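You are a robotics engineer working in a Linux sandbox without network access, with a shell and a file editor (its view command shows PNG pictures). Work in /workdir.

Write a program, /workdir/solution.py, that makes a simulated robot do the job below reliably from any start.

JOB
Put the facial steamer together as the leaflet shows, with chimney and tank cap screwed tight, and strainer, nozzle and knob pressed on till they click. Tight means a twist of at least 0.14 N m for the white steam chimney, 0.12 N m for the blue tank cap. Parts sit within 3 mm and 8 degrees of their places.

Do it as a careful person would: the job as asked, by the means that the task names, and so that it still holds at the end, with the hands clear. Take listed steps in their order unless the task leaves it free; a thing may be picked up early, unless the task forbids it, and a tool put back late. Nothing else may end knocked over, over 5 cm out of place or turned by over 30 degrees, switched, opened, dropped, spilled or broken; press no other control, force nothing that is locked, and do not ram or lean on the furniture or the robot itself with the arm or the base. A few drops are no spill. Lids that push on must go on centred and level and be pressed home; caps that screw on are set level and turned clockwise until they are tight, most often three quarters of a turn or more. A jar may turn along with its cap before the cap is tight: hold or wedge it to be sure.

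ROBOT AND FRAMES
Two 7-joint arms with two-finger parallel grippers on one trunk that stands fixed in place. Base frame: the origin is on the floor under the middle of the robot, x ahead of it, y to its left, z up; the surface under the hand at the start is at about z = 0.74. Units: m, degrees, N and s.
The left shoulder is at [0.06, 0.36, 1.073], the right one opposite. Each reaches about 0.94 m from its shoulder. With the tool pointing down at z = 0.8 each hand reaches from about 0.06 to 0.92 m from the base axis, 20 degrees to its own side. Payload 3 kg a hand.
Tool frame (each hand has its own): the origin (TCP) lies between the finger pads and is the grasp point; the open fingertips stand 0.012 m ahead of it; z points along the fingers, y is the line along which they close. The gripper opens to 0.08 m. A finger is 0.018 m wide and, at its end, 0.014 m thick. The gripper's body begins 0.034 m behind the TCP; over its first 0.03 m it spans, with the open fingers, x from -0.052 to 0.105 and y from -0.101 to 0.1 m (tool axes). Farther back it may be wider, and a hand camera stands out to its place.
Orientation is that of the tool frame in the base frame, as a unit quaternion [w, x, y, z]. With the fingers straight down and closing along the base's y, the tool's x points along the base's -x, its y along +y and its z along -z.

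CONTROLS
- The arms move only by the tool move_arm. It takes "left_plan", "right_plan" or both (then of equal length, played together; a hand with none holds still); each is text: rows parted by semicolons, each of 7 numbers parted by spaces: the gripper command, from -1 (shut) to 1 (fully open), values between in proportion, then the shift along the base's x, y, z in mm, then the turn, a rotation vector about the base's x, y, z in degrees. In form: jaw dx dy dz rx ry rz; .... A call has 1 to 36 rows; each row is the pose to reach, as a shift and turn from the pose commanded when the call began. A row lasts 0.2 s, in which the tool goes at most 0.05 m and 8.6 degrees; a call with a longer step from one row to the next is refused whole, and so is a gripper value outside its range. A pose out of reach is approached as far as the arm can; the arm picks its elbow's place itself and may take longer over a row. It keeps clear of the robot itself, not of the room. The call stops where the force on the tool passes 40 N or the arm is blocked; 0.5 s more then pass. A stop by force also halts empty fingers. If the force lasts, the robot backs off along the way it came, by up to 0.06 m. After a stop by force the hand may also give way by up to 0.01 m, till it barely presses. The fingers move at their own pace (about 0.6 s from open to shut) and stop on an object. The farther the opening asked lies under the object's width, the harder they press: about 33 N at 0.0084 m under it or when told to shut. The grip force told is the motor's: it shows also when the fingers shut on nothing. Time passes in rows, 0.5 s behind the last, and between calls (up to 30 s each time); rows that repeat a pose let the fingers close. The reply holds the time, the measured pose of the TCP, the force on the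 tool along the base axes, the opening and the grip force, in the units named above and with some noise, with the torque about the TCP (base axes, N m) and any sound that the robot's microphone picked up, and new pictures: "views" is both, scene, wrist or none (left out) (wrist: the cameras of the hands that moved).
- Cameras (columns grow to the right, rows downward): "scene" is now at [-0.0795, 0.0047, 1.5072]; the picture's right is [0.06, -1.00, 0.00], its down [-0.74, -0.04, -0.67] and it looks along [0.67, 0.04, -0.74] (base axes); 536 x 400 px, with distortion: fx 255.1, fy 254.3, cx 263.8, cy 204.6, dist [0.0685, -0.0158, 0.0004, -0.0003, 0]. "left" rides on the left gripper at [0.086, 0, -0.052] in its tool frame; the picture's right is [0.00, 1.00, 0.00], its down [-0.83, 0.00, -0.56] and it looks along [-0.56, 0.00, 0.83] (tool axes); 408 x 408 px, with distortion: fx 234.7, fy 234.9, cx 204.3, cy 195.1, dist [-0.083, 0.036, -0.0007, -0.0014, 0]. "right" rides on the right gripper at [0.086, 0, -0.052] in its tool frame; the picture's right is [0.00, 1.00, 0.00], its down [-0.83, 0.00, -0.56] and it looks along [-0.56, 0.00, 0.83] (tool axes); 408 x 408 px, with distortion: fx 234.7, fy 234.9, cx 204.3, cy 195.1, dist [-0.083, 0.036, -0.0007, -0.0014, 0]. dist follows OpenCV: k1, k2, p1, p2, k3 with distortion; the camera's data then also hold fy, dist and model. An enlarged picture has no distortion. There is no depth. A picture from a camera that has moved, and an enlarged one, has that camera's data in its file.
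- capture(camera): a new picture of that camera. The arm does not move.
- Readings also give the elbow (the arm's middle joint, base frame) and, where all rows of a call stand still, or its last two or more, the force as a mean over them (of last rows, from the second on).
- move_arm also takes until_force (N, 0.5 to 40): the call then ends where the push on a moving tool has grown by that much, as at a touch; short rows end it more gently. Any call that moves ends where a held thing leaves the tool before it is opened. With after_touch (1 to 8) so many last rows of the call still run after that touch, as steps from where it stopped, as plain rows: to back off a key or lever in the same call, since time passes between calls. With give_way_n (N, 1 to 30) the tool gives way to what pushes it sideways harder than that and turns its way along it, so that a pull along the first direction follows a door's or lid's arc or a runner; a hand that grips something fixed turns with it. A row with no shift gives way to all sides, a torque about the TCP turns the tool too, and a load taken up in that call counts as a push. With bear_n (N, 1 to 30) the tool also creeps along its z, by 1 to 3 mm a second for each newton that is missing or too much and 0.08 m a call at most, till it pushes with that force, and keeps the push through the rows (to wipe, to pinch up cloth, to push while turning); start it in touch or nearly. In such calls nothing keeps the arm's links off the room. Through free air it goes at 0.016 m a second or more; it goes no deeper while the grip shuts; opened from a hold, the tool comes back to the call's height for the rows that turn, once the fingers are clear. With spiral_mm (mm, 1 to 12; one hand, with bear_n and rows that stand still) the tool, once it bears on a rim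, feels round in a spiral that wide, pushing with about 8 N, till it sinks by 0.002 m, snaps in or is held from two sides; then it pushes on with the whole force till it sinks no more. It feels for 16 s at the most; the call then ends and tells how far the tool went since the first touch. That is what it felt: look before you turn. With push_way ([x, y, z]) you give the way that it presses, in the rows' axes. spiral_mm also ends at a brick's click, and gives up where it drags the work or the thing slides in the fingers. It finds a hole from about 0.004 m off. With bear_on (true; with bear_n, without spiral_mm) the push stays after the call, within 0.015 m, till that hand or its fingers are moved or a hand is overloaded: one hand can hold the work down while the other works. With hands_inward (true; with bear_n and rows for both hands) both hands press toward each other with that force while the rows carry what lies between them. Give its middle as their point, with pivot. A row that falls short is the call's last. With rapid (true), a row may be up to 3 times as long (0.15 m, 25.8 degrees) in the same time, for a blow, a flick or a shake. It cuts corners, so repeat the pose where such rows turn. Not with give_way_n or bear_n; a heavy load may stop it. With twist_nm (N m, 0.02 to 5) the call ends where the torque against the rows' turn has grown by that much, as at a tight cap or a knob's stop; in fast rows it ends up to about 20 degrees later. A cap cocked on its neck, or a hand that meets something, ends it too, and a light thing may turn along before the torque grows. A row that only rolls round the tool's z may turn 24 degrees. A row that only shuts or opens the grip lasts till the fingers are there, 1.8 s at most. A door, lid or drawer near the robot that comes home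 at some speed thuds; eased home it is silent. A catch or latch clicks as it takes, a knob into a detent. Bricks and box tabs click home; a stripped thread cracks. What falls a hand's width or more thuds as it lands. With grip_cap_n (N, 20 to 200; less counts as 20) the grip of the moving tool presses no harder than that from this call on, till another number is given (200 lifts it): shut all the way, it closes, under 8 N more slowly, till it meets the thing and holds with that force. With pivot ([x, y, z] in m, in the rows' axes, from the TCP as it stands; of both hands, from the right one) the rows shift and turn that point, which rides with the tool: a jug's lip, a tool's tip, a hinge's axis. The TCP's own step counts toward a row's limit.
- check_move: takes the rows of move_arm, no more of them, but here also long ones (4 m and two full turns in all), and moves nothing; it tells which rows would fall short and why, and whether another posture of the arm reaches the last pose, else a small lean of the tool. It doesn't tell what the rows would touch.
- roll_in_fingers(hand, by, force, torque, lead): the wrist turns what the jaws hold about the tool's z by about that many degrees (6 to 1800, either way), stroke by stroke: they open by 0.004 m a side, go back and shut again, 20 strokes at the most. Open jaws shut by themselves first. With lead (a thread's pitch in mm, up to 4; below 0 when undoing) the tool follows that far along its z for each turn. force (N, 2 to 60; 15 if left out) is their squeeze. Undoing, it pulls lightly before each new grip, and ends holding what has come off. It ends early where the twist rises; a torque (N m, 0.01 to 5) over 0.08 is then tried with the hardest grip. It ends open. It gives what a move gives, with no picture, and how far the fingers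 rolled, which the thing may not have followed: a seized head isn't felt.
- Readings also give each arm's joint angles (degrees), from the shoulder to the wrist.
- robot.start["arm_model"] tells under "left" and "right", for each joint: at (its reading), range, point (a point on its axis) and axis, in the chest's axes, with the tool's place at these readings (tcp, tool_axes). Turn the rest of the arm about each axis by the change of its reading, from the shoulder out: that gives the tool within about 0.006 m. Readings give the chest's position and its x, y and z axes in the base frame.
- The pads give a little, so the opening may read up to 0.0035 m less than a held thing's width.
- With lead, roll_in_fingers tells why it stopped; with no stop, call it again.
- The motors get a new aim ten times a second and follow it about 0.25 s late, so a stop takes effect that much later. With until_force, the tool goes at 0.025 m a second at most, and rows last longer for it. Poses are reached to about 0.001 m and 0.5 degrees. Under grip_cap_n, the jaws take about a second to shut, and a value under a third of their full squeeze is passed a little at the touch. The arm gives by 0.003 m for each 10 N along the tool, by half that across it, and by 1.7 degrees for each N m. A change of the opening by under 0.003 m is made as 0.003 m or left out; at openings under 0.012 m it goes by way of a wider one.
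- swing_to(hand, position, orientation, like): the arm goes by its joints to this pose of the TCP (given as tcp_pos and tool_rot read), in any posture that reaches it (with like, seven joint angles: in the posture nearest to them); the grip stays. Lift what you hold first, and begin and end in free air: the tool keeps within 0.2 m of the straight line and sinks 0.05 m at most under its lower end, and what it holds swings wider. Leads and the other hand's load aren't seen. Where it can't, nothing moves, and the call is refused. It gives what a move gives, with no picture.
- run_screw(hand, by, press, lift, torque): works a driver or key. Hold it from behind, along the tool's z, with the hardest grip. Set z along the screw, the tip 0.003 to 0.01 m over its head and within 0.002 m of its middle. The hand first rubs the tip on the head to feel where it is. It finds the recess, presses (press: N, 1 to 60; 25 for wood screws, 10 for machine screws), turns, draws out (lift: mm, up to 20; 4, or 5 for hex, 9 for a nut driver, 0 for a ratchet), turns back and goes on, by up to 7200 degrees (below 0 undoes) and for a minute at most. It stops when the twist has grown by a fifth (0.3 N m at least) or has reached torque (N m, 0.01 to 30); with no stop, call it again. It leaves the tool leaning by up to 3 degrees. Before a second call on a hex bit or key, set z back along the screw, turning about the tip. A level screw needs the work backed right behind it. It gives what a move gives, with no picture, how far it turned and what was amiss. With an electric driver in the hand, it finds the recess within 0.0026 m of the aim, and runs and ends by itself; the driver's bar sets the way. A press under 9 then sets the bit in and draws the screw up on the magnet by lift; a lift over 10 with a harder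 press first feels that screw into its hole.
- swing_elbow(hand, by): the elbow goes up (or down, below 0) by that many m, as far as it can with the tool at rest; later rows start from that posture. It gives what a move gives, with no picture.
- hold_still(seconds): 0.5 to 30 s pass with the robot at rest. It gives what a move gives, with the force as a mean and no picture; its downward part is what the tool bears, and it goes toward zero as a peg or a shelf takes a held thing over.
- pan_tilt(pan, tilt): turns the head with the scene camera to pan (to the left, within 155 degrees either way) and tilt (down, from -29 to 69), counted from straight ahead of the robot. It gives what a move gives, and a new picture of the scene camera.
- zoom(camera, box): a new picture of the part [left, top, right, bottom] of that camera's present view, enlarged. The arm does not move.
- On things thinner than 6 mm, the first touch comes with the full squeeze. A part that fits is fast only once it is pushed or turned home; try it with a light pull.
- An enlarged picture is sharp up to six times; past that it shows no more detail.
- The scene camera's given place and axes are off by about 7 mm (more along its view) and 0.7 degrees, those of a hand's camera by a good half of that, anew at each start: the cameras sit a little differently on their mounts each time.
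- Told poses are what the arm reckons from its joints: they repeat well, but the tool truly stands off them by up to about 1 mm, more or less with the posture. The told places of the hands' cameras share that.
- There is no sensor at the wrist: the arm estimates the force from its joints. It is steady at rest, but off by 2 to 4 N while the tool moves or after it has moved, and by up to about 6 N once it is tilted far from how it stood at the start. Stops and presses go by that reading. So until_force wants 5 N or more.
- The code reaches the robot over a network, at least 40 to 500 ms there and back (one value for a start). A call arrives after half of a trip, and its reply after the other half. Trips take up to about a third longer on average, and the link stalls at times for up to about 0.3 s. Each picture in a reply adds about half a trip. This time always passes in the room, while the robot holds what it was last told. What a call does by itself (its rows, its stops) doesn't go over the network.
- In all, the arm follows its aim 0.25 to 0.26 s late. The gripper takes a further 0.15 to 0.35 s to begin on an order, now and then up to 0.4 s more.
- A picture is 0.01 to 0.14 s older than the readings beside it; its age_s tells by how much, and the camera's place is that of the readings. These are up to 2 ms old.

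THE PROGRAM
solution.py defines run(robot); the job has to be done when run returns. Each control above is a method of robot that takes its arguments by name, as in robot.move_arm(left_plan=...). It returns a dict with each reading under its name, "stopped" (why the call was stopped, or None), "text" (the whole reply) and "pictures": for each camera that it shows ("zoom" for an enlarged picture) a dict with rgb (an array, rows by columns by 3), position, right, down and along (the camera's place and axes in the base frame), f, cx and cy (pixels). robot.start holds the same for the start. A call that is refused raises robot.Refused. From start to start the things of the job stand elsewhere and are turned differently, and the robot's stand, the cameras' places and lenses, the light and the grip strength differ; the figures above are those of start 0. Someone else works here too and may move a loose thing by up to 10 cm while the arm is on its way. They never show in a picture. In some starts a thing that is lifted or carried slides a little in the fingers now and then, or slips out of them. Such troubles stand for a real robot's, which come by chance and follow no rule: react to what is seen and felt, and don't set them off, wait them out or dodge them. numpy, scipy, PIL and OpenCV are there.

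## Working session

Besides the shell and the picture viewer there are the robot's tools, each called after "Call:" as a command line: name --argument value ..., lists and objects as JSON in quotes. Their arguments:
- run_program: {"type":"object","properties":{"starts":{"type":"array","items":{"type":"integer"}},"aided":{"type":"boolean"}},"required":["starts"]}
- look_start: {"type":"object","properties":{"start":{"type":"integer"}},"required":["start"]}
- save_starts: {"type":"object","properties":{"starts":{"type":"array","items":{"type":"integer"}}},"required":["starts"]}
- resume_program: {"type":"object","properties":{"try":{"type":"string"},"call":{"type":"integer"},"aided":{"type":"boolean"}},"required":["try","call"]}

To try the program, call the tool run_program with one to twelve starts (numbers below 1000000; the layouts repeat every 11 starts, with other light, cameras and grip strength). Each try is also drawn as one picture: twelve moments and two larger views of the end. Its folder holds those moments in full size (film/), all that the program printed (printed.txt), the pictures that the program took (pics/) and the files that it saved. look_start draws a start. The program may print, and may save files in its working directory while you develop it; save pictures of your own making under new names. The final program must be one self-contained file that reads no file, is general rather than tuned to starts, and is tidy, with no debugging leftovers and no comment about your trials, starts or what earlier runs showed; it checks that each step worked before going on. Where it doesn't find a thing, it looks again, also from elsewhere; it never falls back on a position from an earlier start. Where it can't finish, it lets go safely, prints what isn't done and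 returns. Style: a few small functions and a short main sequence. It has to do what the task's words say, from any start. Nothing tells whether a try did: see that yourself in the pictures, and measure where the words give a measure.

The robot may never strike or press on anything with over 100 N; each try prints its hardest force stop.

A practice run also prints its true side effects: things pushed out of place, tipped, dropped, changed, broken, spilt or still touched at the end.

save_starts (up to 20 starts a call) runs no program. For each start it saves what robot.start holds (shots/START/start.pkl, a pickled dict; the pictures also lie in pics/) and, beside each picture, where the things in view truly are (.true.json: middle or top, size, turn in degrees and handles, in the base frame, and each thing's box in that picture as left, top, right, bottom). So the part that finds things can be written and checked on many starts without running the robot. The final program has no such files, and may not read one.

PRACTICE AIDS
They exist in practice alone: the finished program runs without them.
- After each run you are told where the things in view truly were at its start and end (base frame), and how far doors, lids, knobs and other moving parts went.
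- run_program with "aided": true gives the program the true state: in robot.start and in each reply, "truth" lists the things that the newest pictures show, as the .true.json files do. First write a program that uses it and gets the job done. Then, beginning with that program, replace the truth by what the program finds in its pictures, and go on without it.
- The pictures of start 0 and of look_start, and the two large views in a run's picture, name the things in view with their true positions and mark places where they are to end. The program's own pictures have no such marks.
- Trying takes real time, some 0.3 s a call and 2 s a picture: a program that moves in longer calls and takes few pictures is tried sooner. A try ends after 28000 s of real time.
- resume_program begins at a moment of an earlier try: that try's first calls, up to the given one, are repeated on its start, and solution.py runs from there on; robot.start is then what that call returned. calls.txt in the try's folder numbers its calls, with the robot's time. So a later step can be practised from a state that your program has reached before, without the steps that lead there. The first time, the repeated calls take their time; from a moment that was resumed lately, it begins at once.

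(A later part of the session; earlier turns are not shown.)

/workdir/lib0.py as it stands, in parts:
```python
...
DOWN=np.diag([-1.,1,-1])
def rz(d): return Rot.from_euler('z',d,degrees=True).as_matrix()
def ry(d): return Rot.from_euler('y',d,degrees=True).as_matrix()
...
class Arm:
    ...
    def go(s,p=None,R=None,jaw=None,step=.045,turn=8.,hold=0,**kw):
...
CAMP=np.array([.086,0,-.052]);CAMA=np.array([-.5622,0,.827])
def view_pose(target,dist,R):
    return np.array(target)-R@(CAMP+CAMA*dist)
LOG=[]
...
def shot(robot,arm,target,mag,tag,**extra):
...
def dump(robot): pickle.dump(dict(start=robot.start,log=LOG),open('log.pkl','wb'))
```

```bash
cd /workdir; cat runs/005_start2/calls.txt | tr '\n' ';'; python3 - <<'E'
from PIL import Image
import pickle
L=pickle.load(open('runs/005_start0/log.pkl','rb'))['log']+pickle.load(open('runs/005_start4/log.pkl','rb'))['log']+pickle.load(open('runs/005_start2/log.pkl','rb'))['log']
print(len(L))
for k,(a,b) in enumerate(((0,25),(25,50),(50,70))):
    W=Image.new('RGB',(340*5,340*((b-a)//5)))
    for i,l in enumerate(L[a:b]): W.paste(Image.fromarray(l['pic']['rgb']).rotate(180).resize((340,340),Image.LANCZOS),((i%5)*340,(i//5)*340))
    W.save(f'/workdir/pics/m{k}.png')
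E
```

```text
1 1.5 s move_arm;2 3.7 s move_arm;3 4.8 s move_arm;4 8.0 s move_arm;5 10.0 s move_arm;6 10.2 s zoom;7 12.4 s move_arm;8 12.6 s zoom;9 14.3 s move_arm;10 16.1 s move_arm;11 17.9 s move_arm;12 19.7 s move_arm;13 19.9 s zoom;14 22.4 s move_arm;15 26.2 s move_arm;16 26.5 s zoom;17 29.2 s move_arm;18 29.4 s zoom;19 31.7 s move_arm;20 35.2 s move_arm;21 37.4 s move_arm;22 39.2 s move_arm;23 40.3 s move_arm;24 41.9 s move_arm;25 43.7 s move_arm;26 45.0 s move_arm;70
```

View /workdir/pics/m0.png

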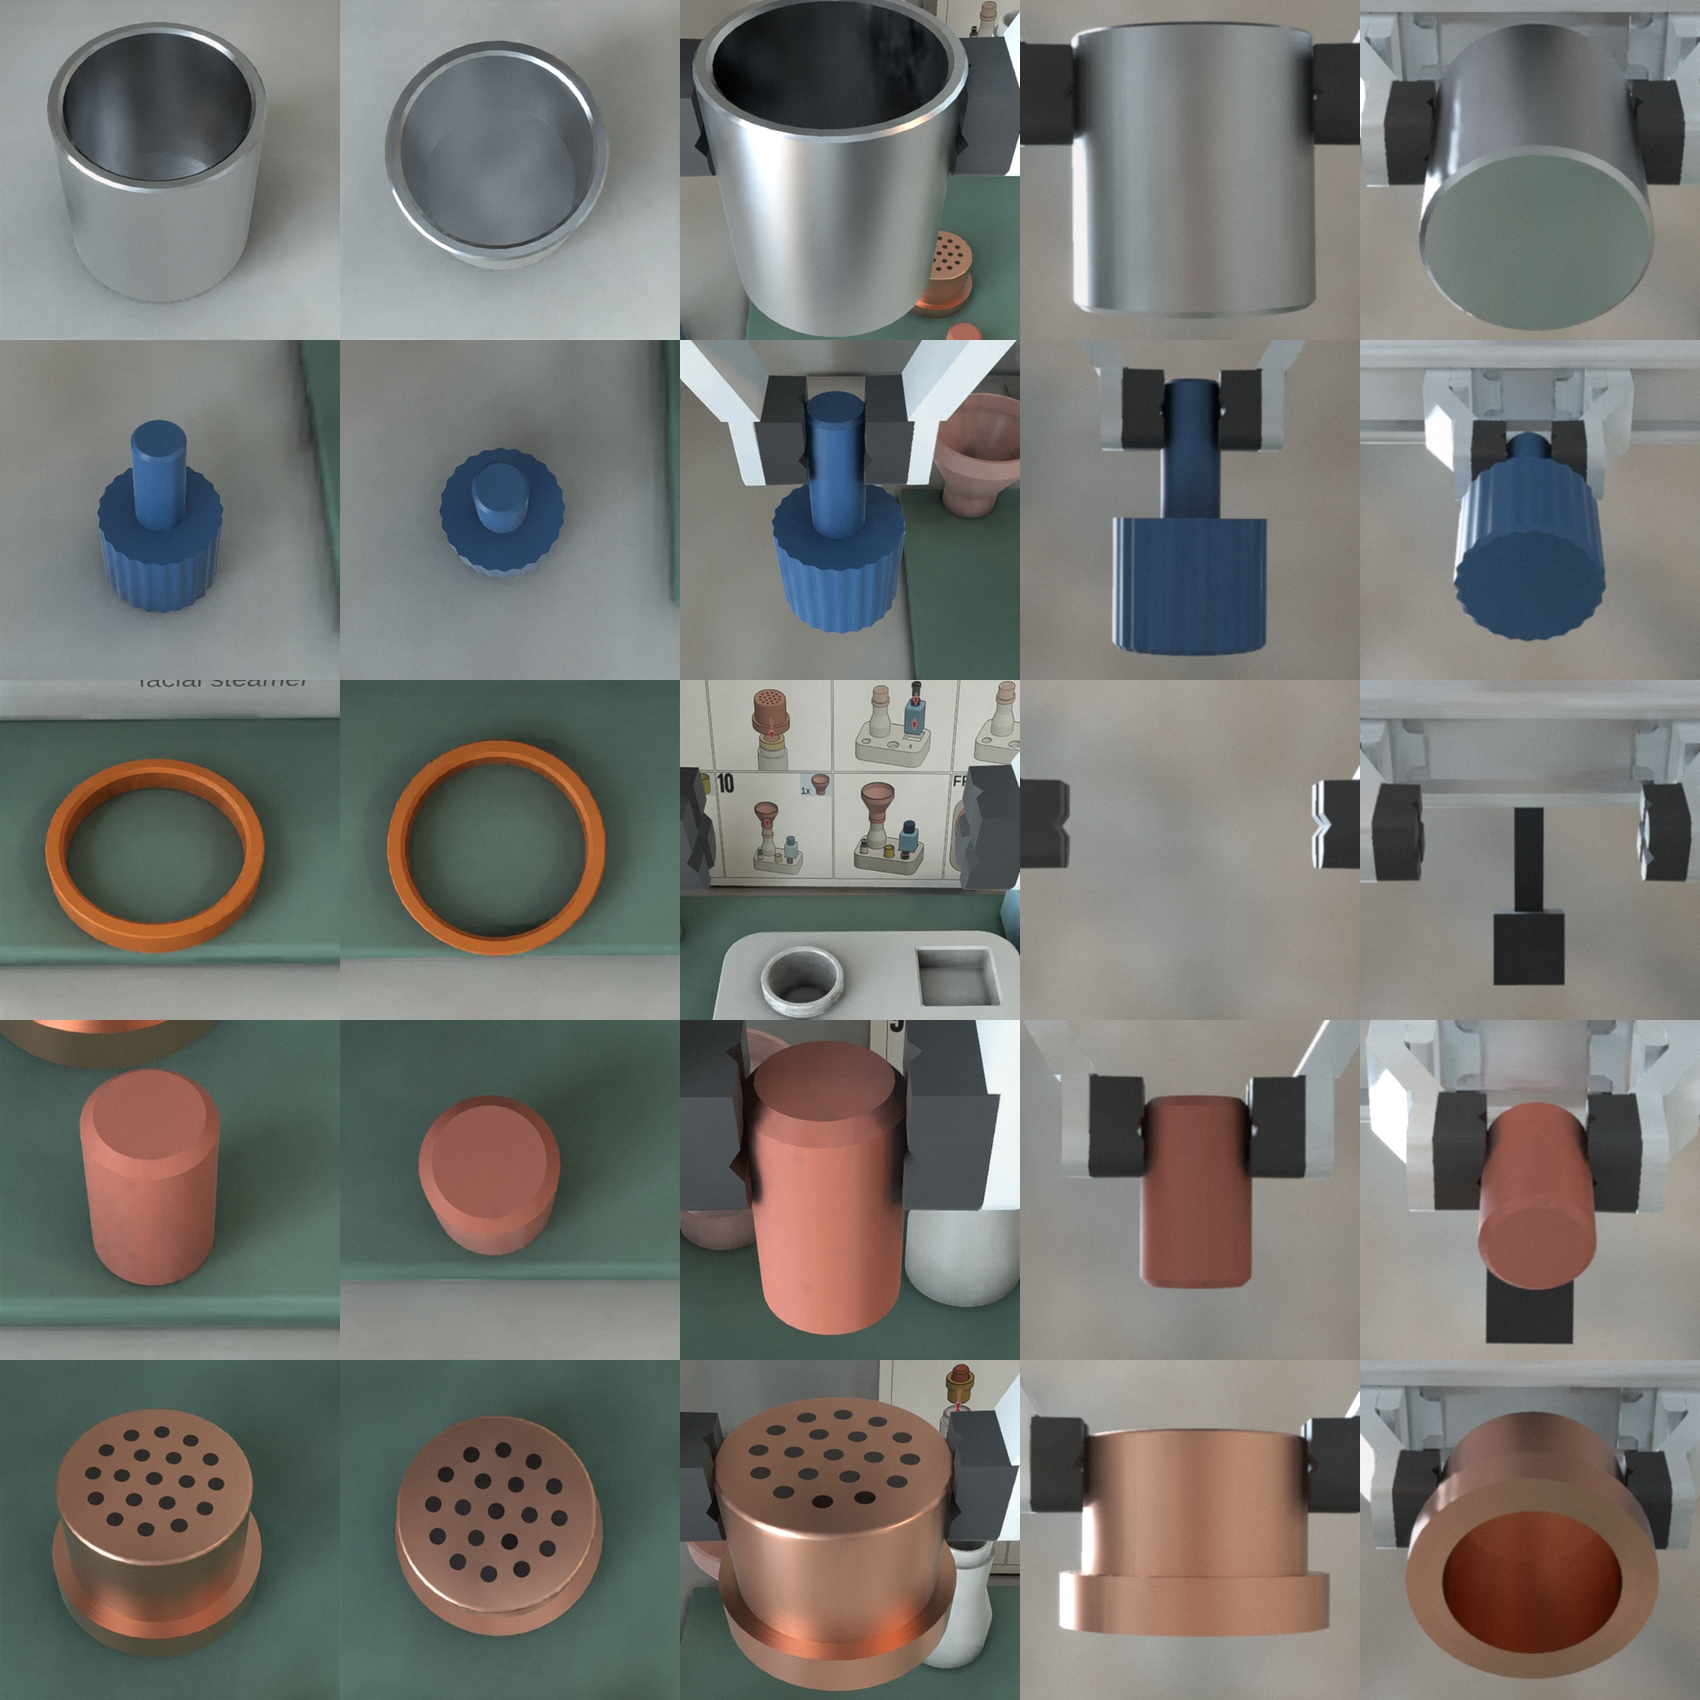

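View /workdir/pics/m1.png

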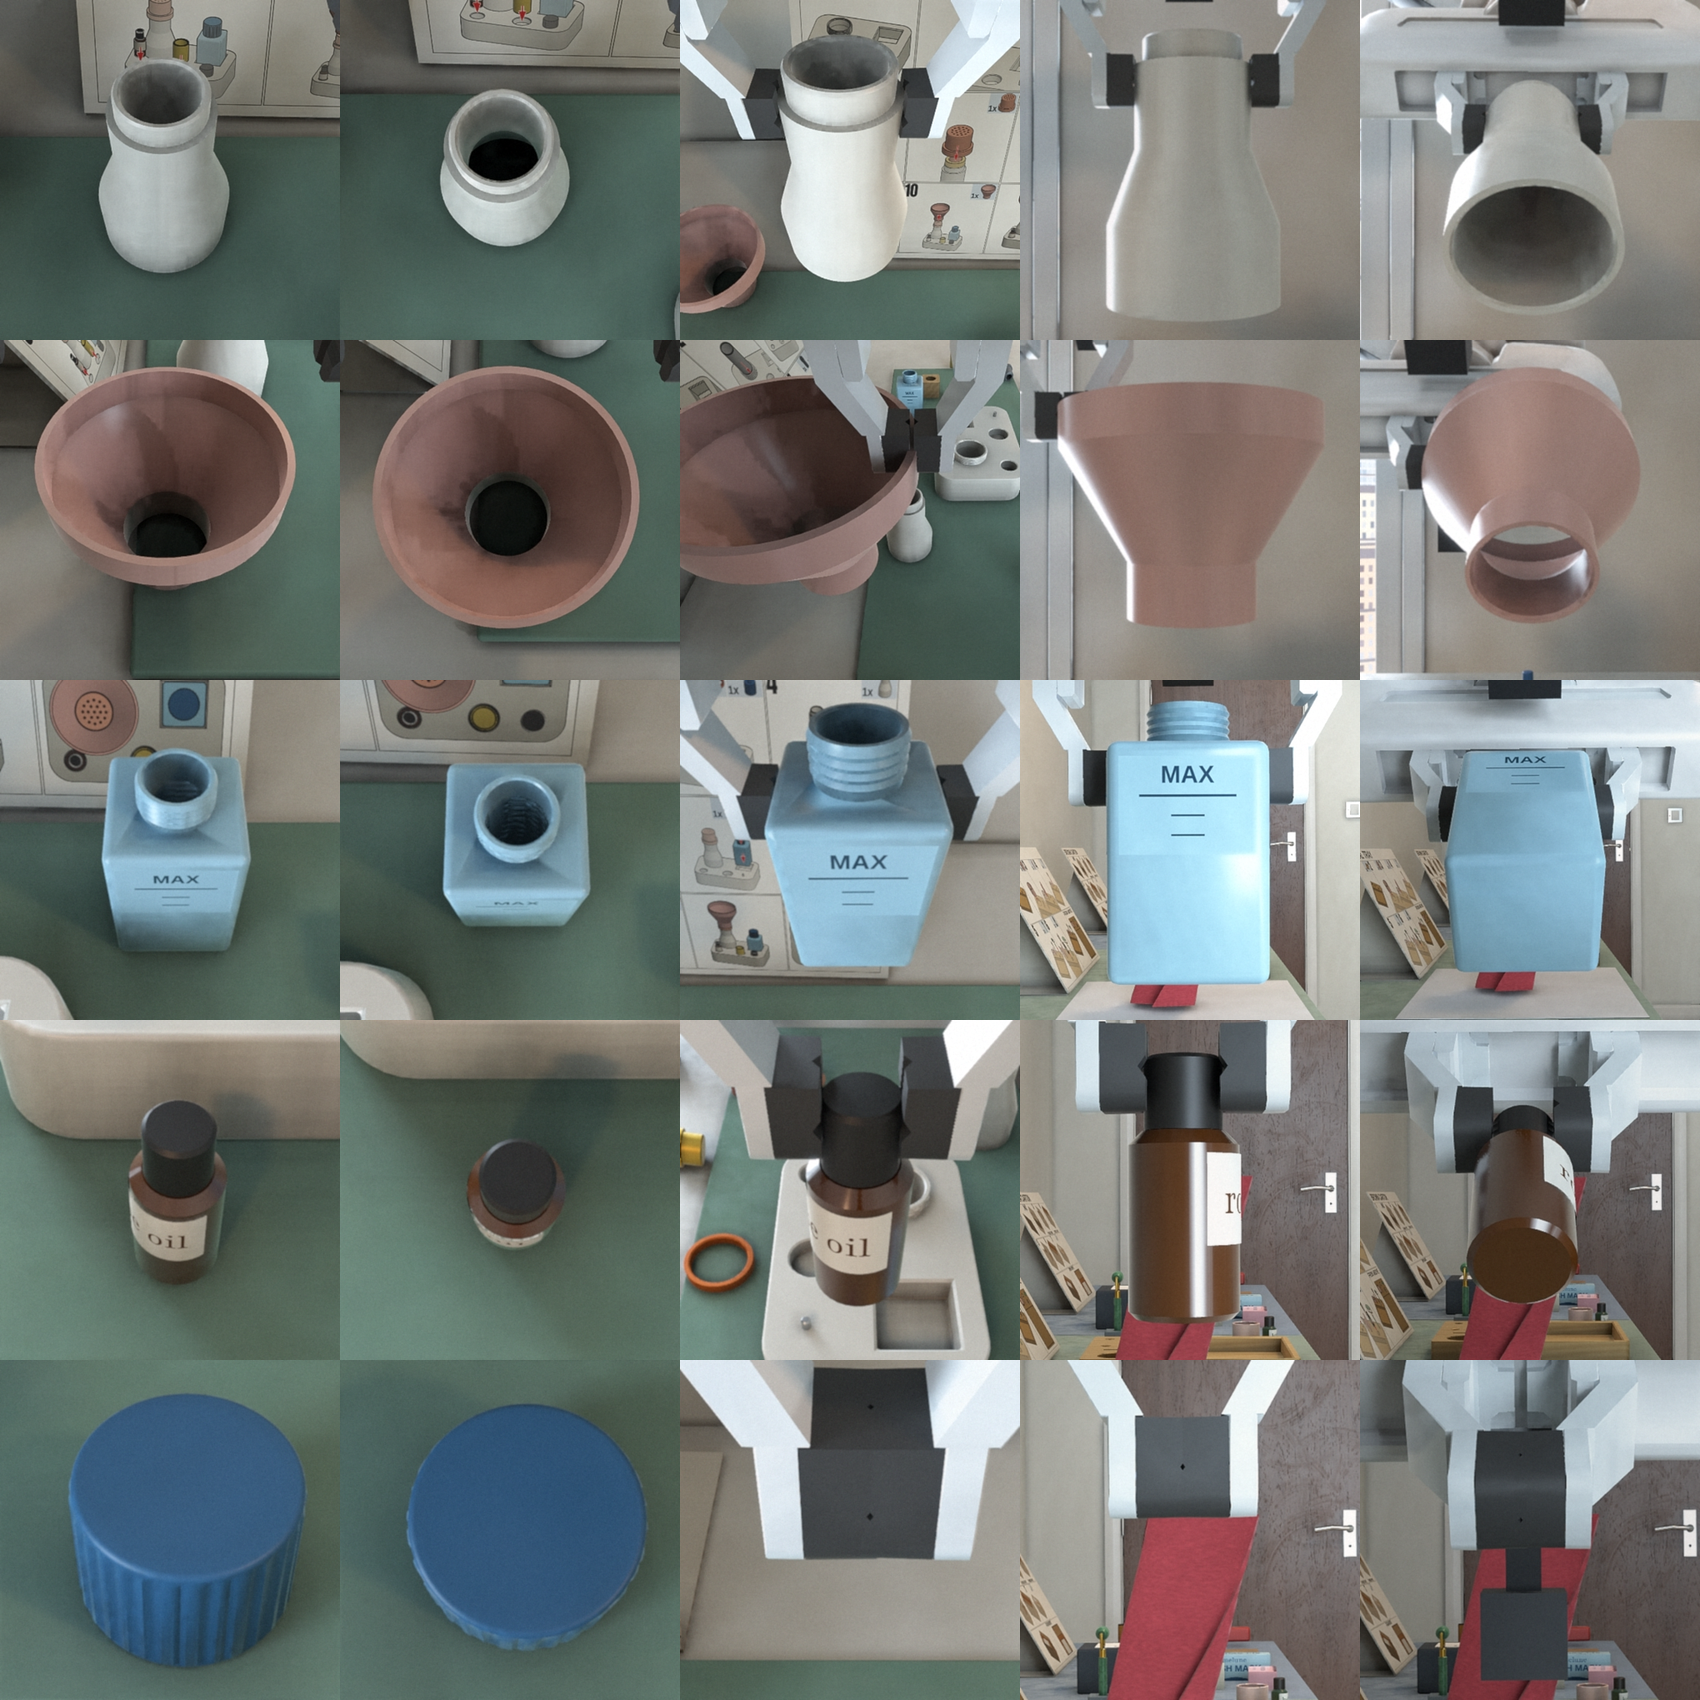

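View /workdir/pics/m2.png

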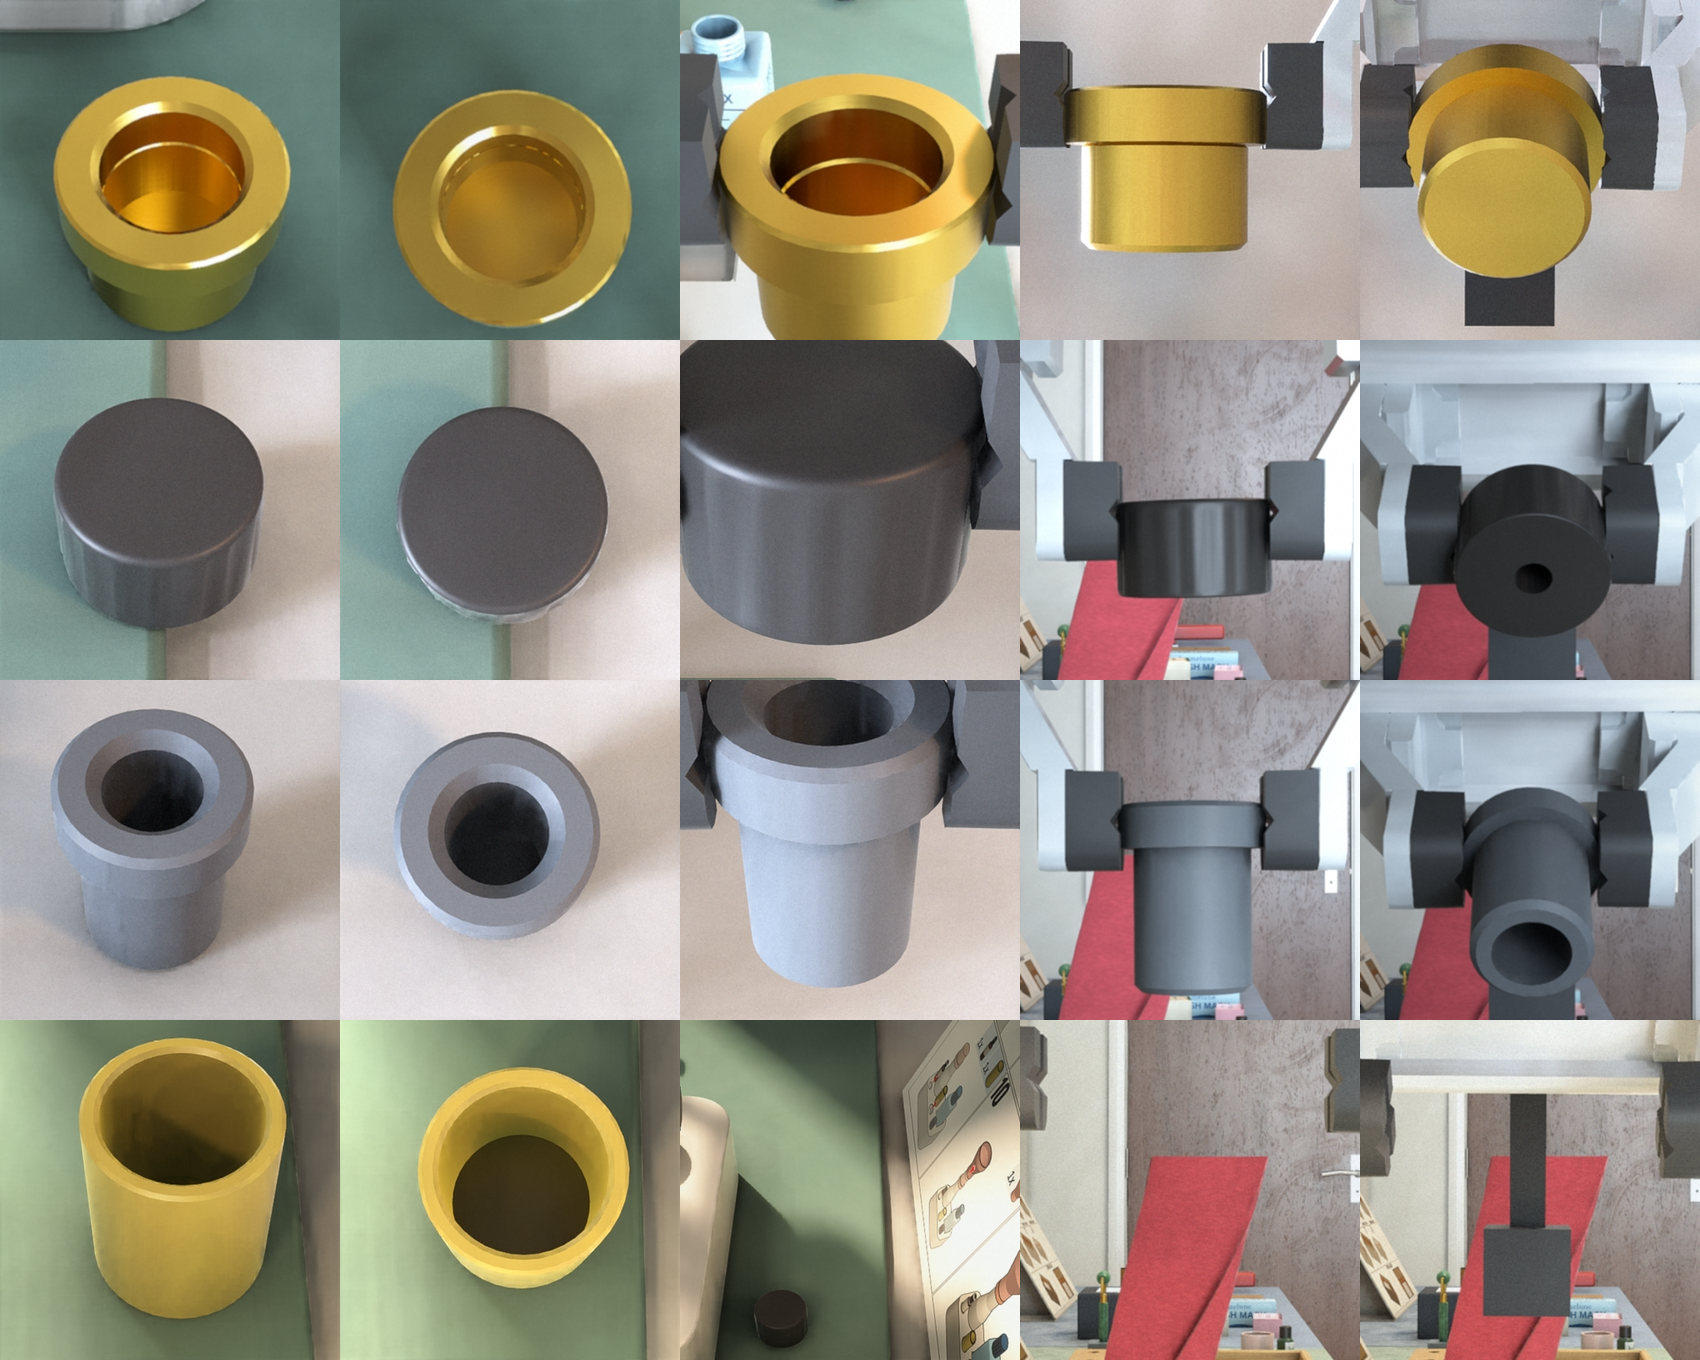

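```bash
cd /workdir; for d in runs/005*; do stat -c '%n %y' $d/solution.py $d/log.pkl $d/film.png; done
python3 - <<'E'
import pickle,numpy as np,cv2
from PIL import Image,ImageDraw
L=pickle.load(open('runs/004_start0/log.pkl','rb'))['log']
def proj(pic,P):
    d=P-pic['position'];z=d@pic['along']
    return np.stack([pic['cx']+pic['f']*(d@pic['right'])/z,pic['cy']+pic['f']*(d@pic['down'])/z],-1)
out=[]
for j in (0,13):
    pic=L[j]['pic']
    s=0.25
    X,Y=np.meshgrid(np.arange(-80,80,s),np.arange(-115,115,s),indexing='ij')
    P=np.stack([.637+X/1000,.01+Y/1000,np.full_like(X,.795)],-1)
    uv=proj(pic,P).astype(np.float32)
    im=Image.fromarray(cv2.remap(pic['rgb'],uv[...,0],uv[...,1],cv2.INTER_CUBIC));d=ImageDraw.Draw(im)
    for x in range(-80,80,10):
        d.text((0,(x+80)/s-5),str(x),fill=(255,255,0))
        for y in range(-110,115,10): d.point(((y+115)/s,(x+80)/s),fill=(255,0,0));d.ellipse(((y+115)/s-1,(x+80)/s-1,(y+115)/s+1,(x+80)/s+1),fill=(255,0,0))
    for y in range(-110,115,10): d.text(((y+115)/s-8,0),str(y),fill=(255,255,0))
    out.append(np.array(im))
Image.fromarray(np.hstack(out)).save('pics/m.png')
E
```

```text
runs/005_start0/solution.py 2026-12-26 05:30:28.106373164 +0000
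runs/005_start0/log.pkl 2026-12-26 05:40:00.930953765 +0000
runs/005_start0/film.png 1970-01-01 00:00:00.000000000 +0000
runs/005_start2/solution.py 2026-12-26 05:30:27.368124867 +0000
runs/005_start2/log.pkl 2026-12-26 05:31:21.366977098 +0000
runs/005_start2/film.png 1970-01-01 00:00:00.000000000 +0000
runs/005_start4/solution.py 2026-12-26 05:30:29.095193066 +0000
runs/005_start4/log.pkl 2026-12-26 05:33:15.206971985 +0000
runs/005_start4/film.png 1970-01-01 00:00:00.000000000 +0000
```

View /workdir/pics/m.png

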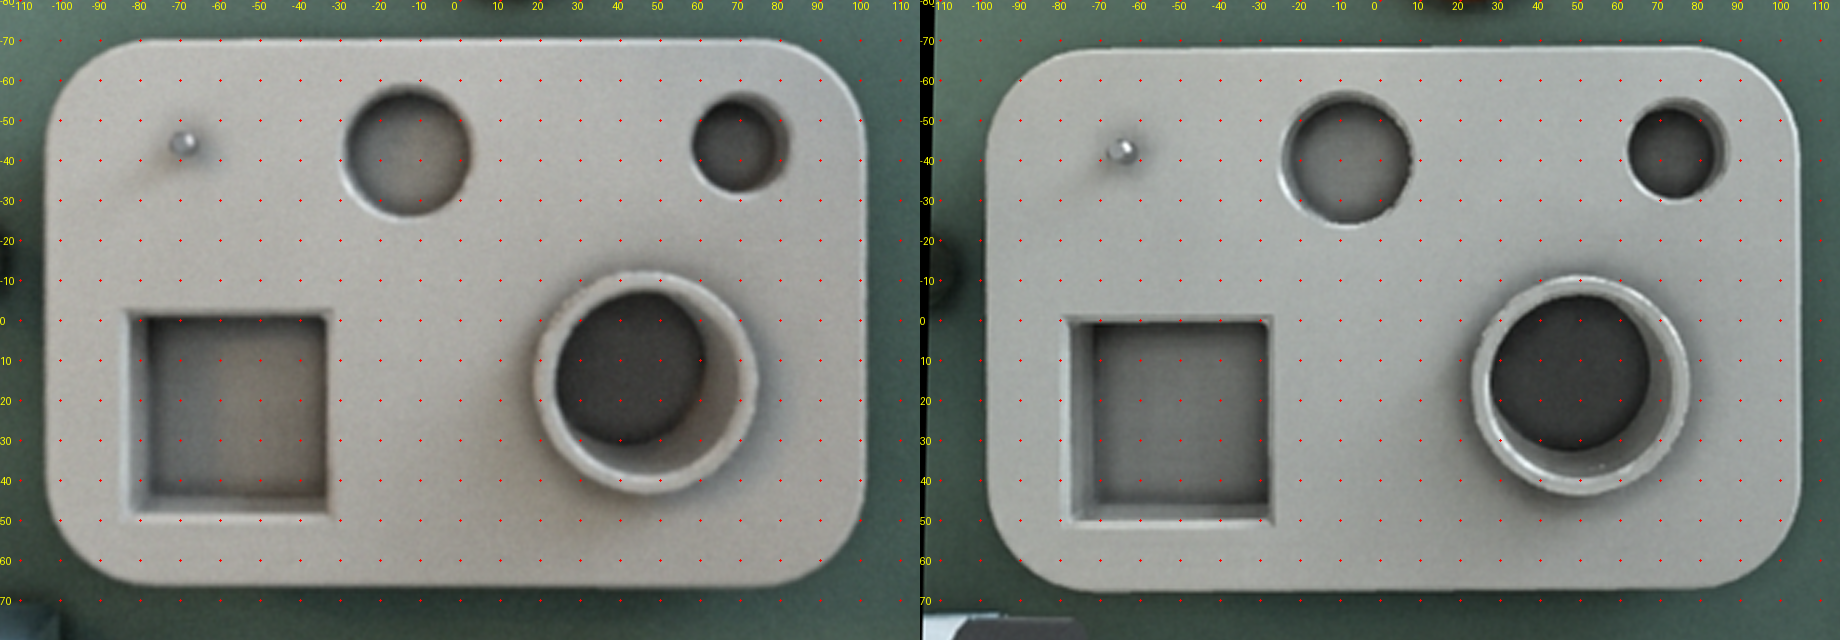

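```bash
mkdir -p /workdir/dev && cd /workdir/dev && cat > geo0.py <<'E'
import pickle,numpy as np,cv2
from scipy.spatial.transform import Rotation
from PIL import Image,ImageDraw
def frame(R=np.eye(3),p=(0,0,0)):
    T=np.eye(4);T[:3,:3]=R;T[:3,3]=p;return T
inv=np.linalg.inv
def carry(T,P): return P@T[:3,:3].T+T[:3,3]
def twist(v): return frame(Rotation.from_rotvec(v[3:6],degrees=True).as_matrix(),v[:3])
def cam(pic): return frame(np.c_[pic['right'],pic['down'],pic['along']],pic['position']*1000)
def pix(pic,Q): return Q[...,:2]/Q[...,2:]*pic['f']+[pic['cx'],pic['cy']]
def peaks(img,uv,n,R):
    d=np.arange(-R-1,R+1.01,.5);t=np.c_[-n[:,1],n[:,0]]
    pr=0
    for s in(-1.5,0,1.5):
        m=(uv[:,None]+d[None,:,None]*n[:,None]+s*t[:,None]).astype(np.float32)
        pr=pr+cv2.remap(img,m[...,0],m[...,1],cv2.INTER_LINEAR)/3
    g=np.linalg.norm(pr[:,2:]-pr[:,:-2],axis=2);d=d[1:-1]
    a,b,c=g[:,:-2],g[:,1:-1],g[:,2:]
    pk=(b>=a)&(b>c)
    return d[1:-1]+.25*(a-c)/np.minimum(a-2*b+c,-1e-9)*pk,b*pk
def prep(rgb): return cv2.GaussianBlur(np.log(rgb.astype(np.float32)+20),(0,0),.8)
def circle(x,y,z,r,n=40):
    a=np.linspace(0,2*np.pi,n,endpoint=False)
    return np.c_[x+r*np.cos(a),y+r*np.sin(a),np.full(n,z)],np.c_[-np.sin(a),np.cos(a),0*a]
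def rrect(x,y,z,hx,hy,r,n=12,nc=5):
    P=[];T=[]
    for k in range(4):
        c,s=np.cos(k*np.pi/2),np.sin(k*np.pi/2);a,b=(hx,hy) if k%2==0 else (hy,hx)
        M=np.array([[c,-s],[s,c]])
        for u in (np.arange(n)+.5)/n*2-1: P.append(M@[a,u*(b-r)]);T.append(M@[0,1])
        for u in (np.arange(nc)+.5)/max(nc,1)*np.pi/2: P.append(M@[a-r+r*np.cos(u),b-r+r*np.sin(u)]);T.append(M@[-np.sin(u),np.cos(u)])
    P=np.array(P)+[x,y];T=np.array(T)
    return np.c_[P,np.full(len(P),z)],np.c_[T,0*T[:,0]]
E
cat > fitbase.py <<'E'
from geo0 import *
L=[l for l in pickle.load(open('../runs/004_start0/log.pkl','rb'))['log'] if l['tag']=='base']
G=dict(x=637,y=10,z=791,yaw=0,hx=70,hy=104.5,rc=27,wx=17,wy=48,wz=14,wro=26,wri=23,cx=-41.2,cy=-12.2,cr=17,vx=-42.8,vy=72.8,vr=13.3,sx=25.9,sy=-57.8,sh=26.9,zb=-43)
keys=list(G)
def model(g):
    out=[rrect(0,0,0,g['hx'],g['hy'],g['rc']),circle(g['wx'],g['wy'],g['wz'],g['wri']),circle(g['wx'],g['wy'],g['wz'],g['wro']),circle(g['cx'],g['cy'],0,g['cr']),circle(g['vx'],g['vy'],0,g['vr']),rrect(g['sx'],g['sy'],0,g['sh'],g['sh'],2,8,0),rrect(0,0,g['zb'],g['hx'],g['hy'],g['rc'])]
    return np.vstack([o[0] for o in out]),np.vstack([o[1] for o in out]),np.concatenate([np.full(len(o[0]),i) for i,o in enumerate(out)])
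x=np.r_[[G[k] for k in keys],np.zeros(12)].astype(float);x0=x.copy()
def project(x,l,M=None):
    g=dict(zip(keys,x));P,T,I=M or model(g)
    h=x[-12:-6] if l['side']=='right' else x[-6:]
    A=inv(cam(l['pic'])@twist(h))@twist([g['x'],g['y'],g['z'],0,0,g['yaw']])
    uv=pix(l['pic'],carry(A,P));t=pix(l['pic'],carry(A,P+.1*T))-uv;t/=np.linalg.norm(t,axis=1,keepdims=True)
    eye=inv(A)[:3,3];N=np.c_[T[:,1],-T[:,0],0*T[:,0]];face=((eye-P)*N).sum(1)
    vis=np.where(I==6,face>20,True)
    return uv,np.c_[t[:,1],-t[:,0]],vis
for l in L: l['img']=prep(l['pic']['rgb'])
for sig in (6,5,4,3,2,2,1.5,1.5,1,1,.8,.8,.8):
    H=np.eye(len(x))*.02;b=H@(x0-x);res=[]
    Ms=[model(dict(zip(keys,x+.01*e))) for e in np.eye(len(x))]
    for l in L:
        uv,n,vis=project(x,l)
        J=np.stack([((project(x+.01*e,l,M)[0]-uv)*n).sum(1)/.01 for e,M in zip(np.eye(len(x)),Ms)],1)
        d,s=peaks(l['img'],uv,n,int(3*sig)+1)
        w=s**2/(s**2+.04**2)*np.exp(-.5*(d/sig)**2);W=w.sum(1);m=(w*d).sum(1)/(W+1e-9);W=W/(W+.3)*vis*(uv>3).all(1)*(uv<404).all(1)
        H+=J.T@(W[:,None]*J);b+=J.T@(W*m);res.append(np.sqrt((W*m*m).sum()/W.sum()))
    x+=np.linalg.solve(H,b)
print({k:round(float(v),2) for k,v in zip(keys,x)});print(x[-12:].round(2));print(np.round(res,2))
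pickle.dump({'right':twist(x[-12:-6]),'left':twist(x[-6:])},open('cal0.pkl','wb'))
W=Image.new('RGB',(816*2,816*1))
for i,l in enumerate([L[1],L[12]]):
    im=Image.fromarray(l['pic']['rgb']).resize((816,816),Image.BICUBIC);d=ImageDraw.Draw(im)
    uv,n,vis=project(x,l)
    for u,v in (uv[vis]+.5)*2-.5: d.rectangle((round(u)-0,round(v)-0,round(u)+1,round(v)+1),fill=(255,0,0))
    W.paste(im,((i%2)*816,(i//2)*816))
W.save('../pics/m.png')
E
python3 fitbase.py
```

```text
{'x': 637.68, 'y': 8.71, 'z': 791.72, 'yaw': 0.17, 'hx': 74.64, 'hy': 111.86, 'rc': 30.5, 'wx': 18.56, 'wy': 52.13, 'wz': 13.37, 'wro': 26.17, 'wri': 26.16, 'cx': -43.54, 'cy': -12.64, 'cr': 17.46, 'vx': -45.66, 'vy': 77.73, 'vr': 13.05, 'sx': 27.63, 'sy': -61.54, 'sh': 27.02, 'zb': -44.57}
[ 2.070e+00  2.130e+00 -2.119e+01 -2.600e-01 -3.900e-01 -1.700e-01
 -2.520e+00  5.400e-01 -2.342e+01  3.000e-02 -1.000e-02  1.200e-01]
[0.51 0.44 0.48 0.44 0.49 0.48 0.63 0.48 0.41 0.53 0.43 0.45 0.53 0.48
 0.41 0.41]
```

View /workdir/pics/m.png

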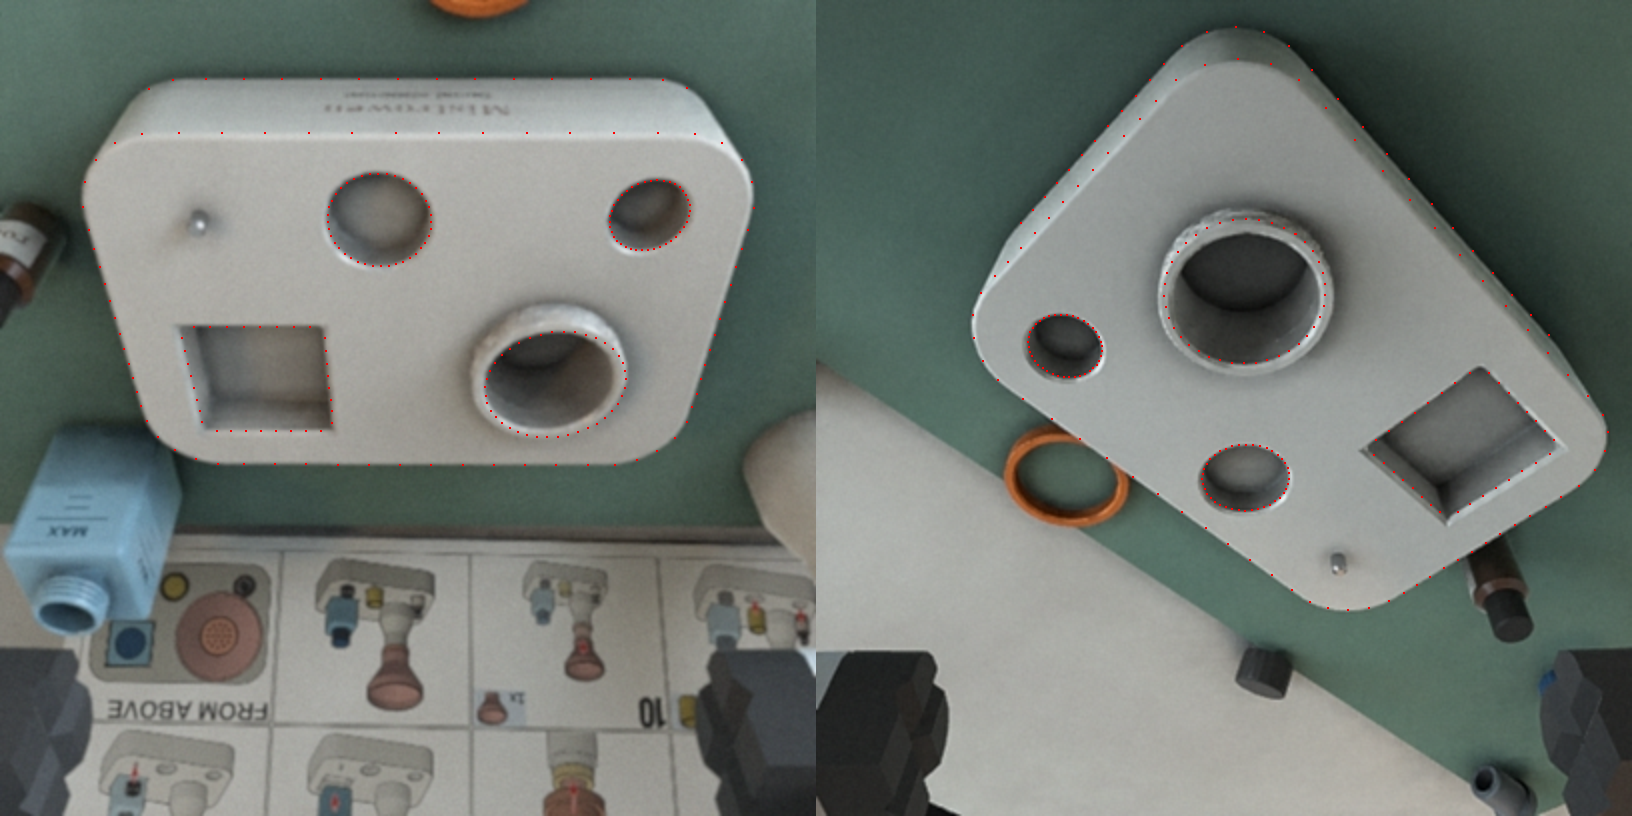

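```bash
cd /workdir; cat lib0.py > solution.py; cat >> solution.py <<'E'
def snap(robot,A,box,tag,cam=None,**extra):
    r=robot.zoom(camera=cam or A.side,box=box)
    LOG.append(dict(tag=tag,side=cam or A.side,pic=r['pictures']['zoom'],last={k:v for k,v in A.last.items() if k!='pictures'},truth=r.get('truth'),**extra))
def run(robot):
    L=Arm(robot,'left');Rr=Arm(robot,'right')
    T={t['name']:t for t in robot.start['truth']}
    b=np.array(T['steamer base']['centre']);b[2]=.785
    park=lambda A,sg:A.go([.42,.45*sg,1.06],DOWN,hold=1)
    park(L,1);park(Rr,-1)
    snap(robot,L,[134,100,402,300],'scene',cam='scene')
    for A,sg in ((L,1),(Rr,-1)):
        for yaw,t,d in ((0,-15,.33),(0,15,.23),(-60,0,.3),(60,10,.33),(150,0,.24),(90,-20,.3)):
            R=rz(-yaw*sg)@ry(t)@DOWN
            A.go(view_pose(b,d,R),R,hold=2)
            shot(robot,A,b,d*6.3,'base')
        for x,ys in ((-.27,(.08,.25,.42)),(-.05,(.42,.25,.08))):
            for y in ys:
                R=ry(10)@DOWN
                A.go(np.array([b[0]+x,b[1]+y*sg,1.085])-R@CAMP,R,hold=1)
                snap(robot,A,[70,0,340,270],'survey')
        for j in (-1,1):
            A.go(jaw=j,hold=4)
            snap(robot,A,[164,250,244,330] if j<0 else [70,140,338,408],'fingers')
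        for name,t in T.items():
            c=np.array(t['centre']);size=np.hypot(t['size'][0],t['size'][2])
            if name.startswith('steamer') or (c[1]-b[1])*sg<=0: continue
            bearing=np.degrees(np.arctan2(c[1]-.36*sg,c[0]-.06));far=np.hypot(c[1]-.36*sg,c[0]-.06)>.76
            for yaw in (-40,40):
                R=rz(bearing*.5+yaw)@ry(-12 if far else 0)@DOWN;d=.3 if far else .26
                A.go(view_pose(c,d,R),R,hold=1)
                shot(robot,A,c,min(6,408*d/235/(size+.05)),'close',name=name,t=t)
        park(A,sg)
    dump(robot)
E
```

```text
(no output)
```

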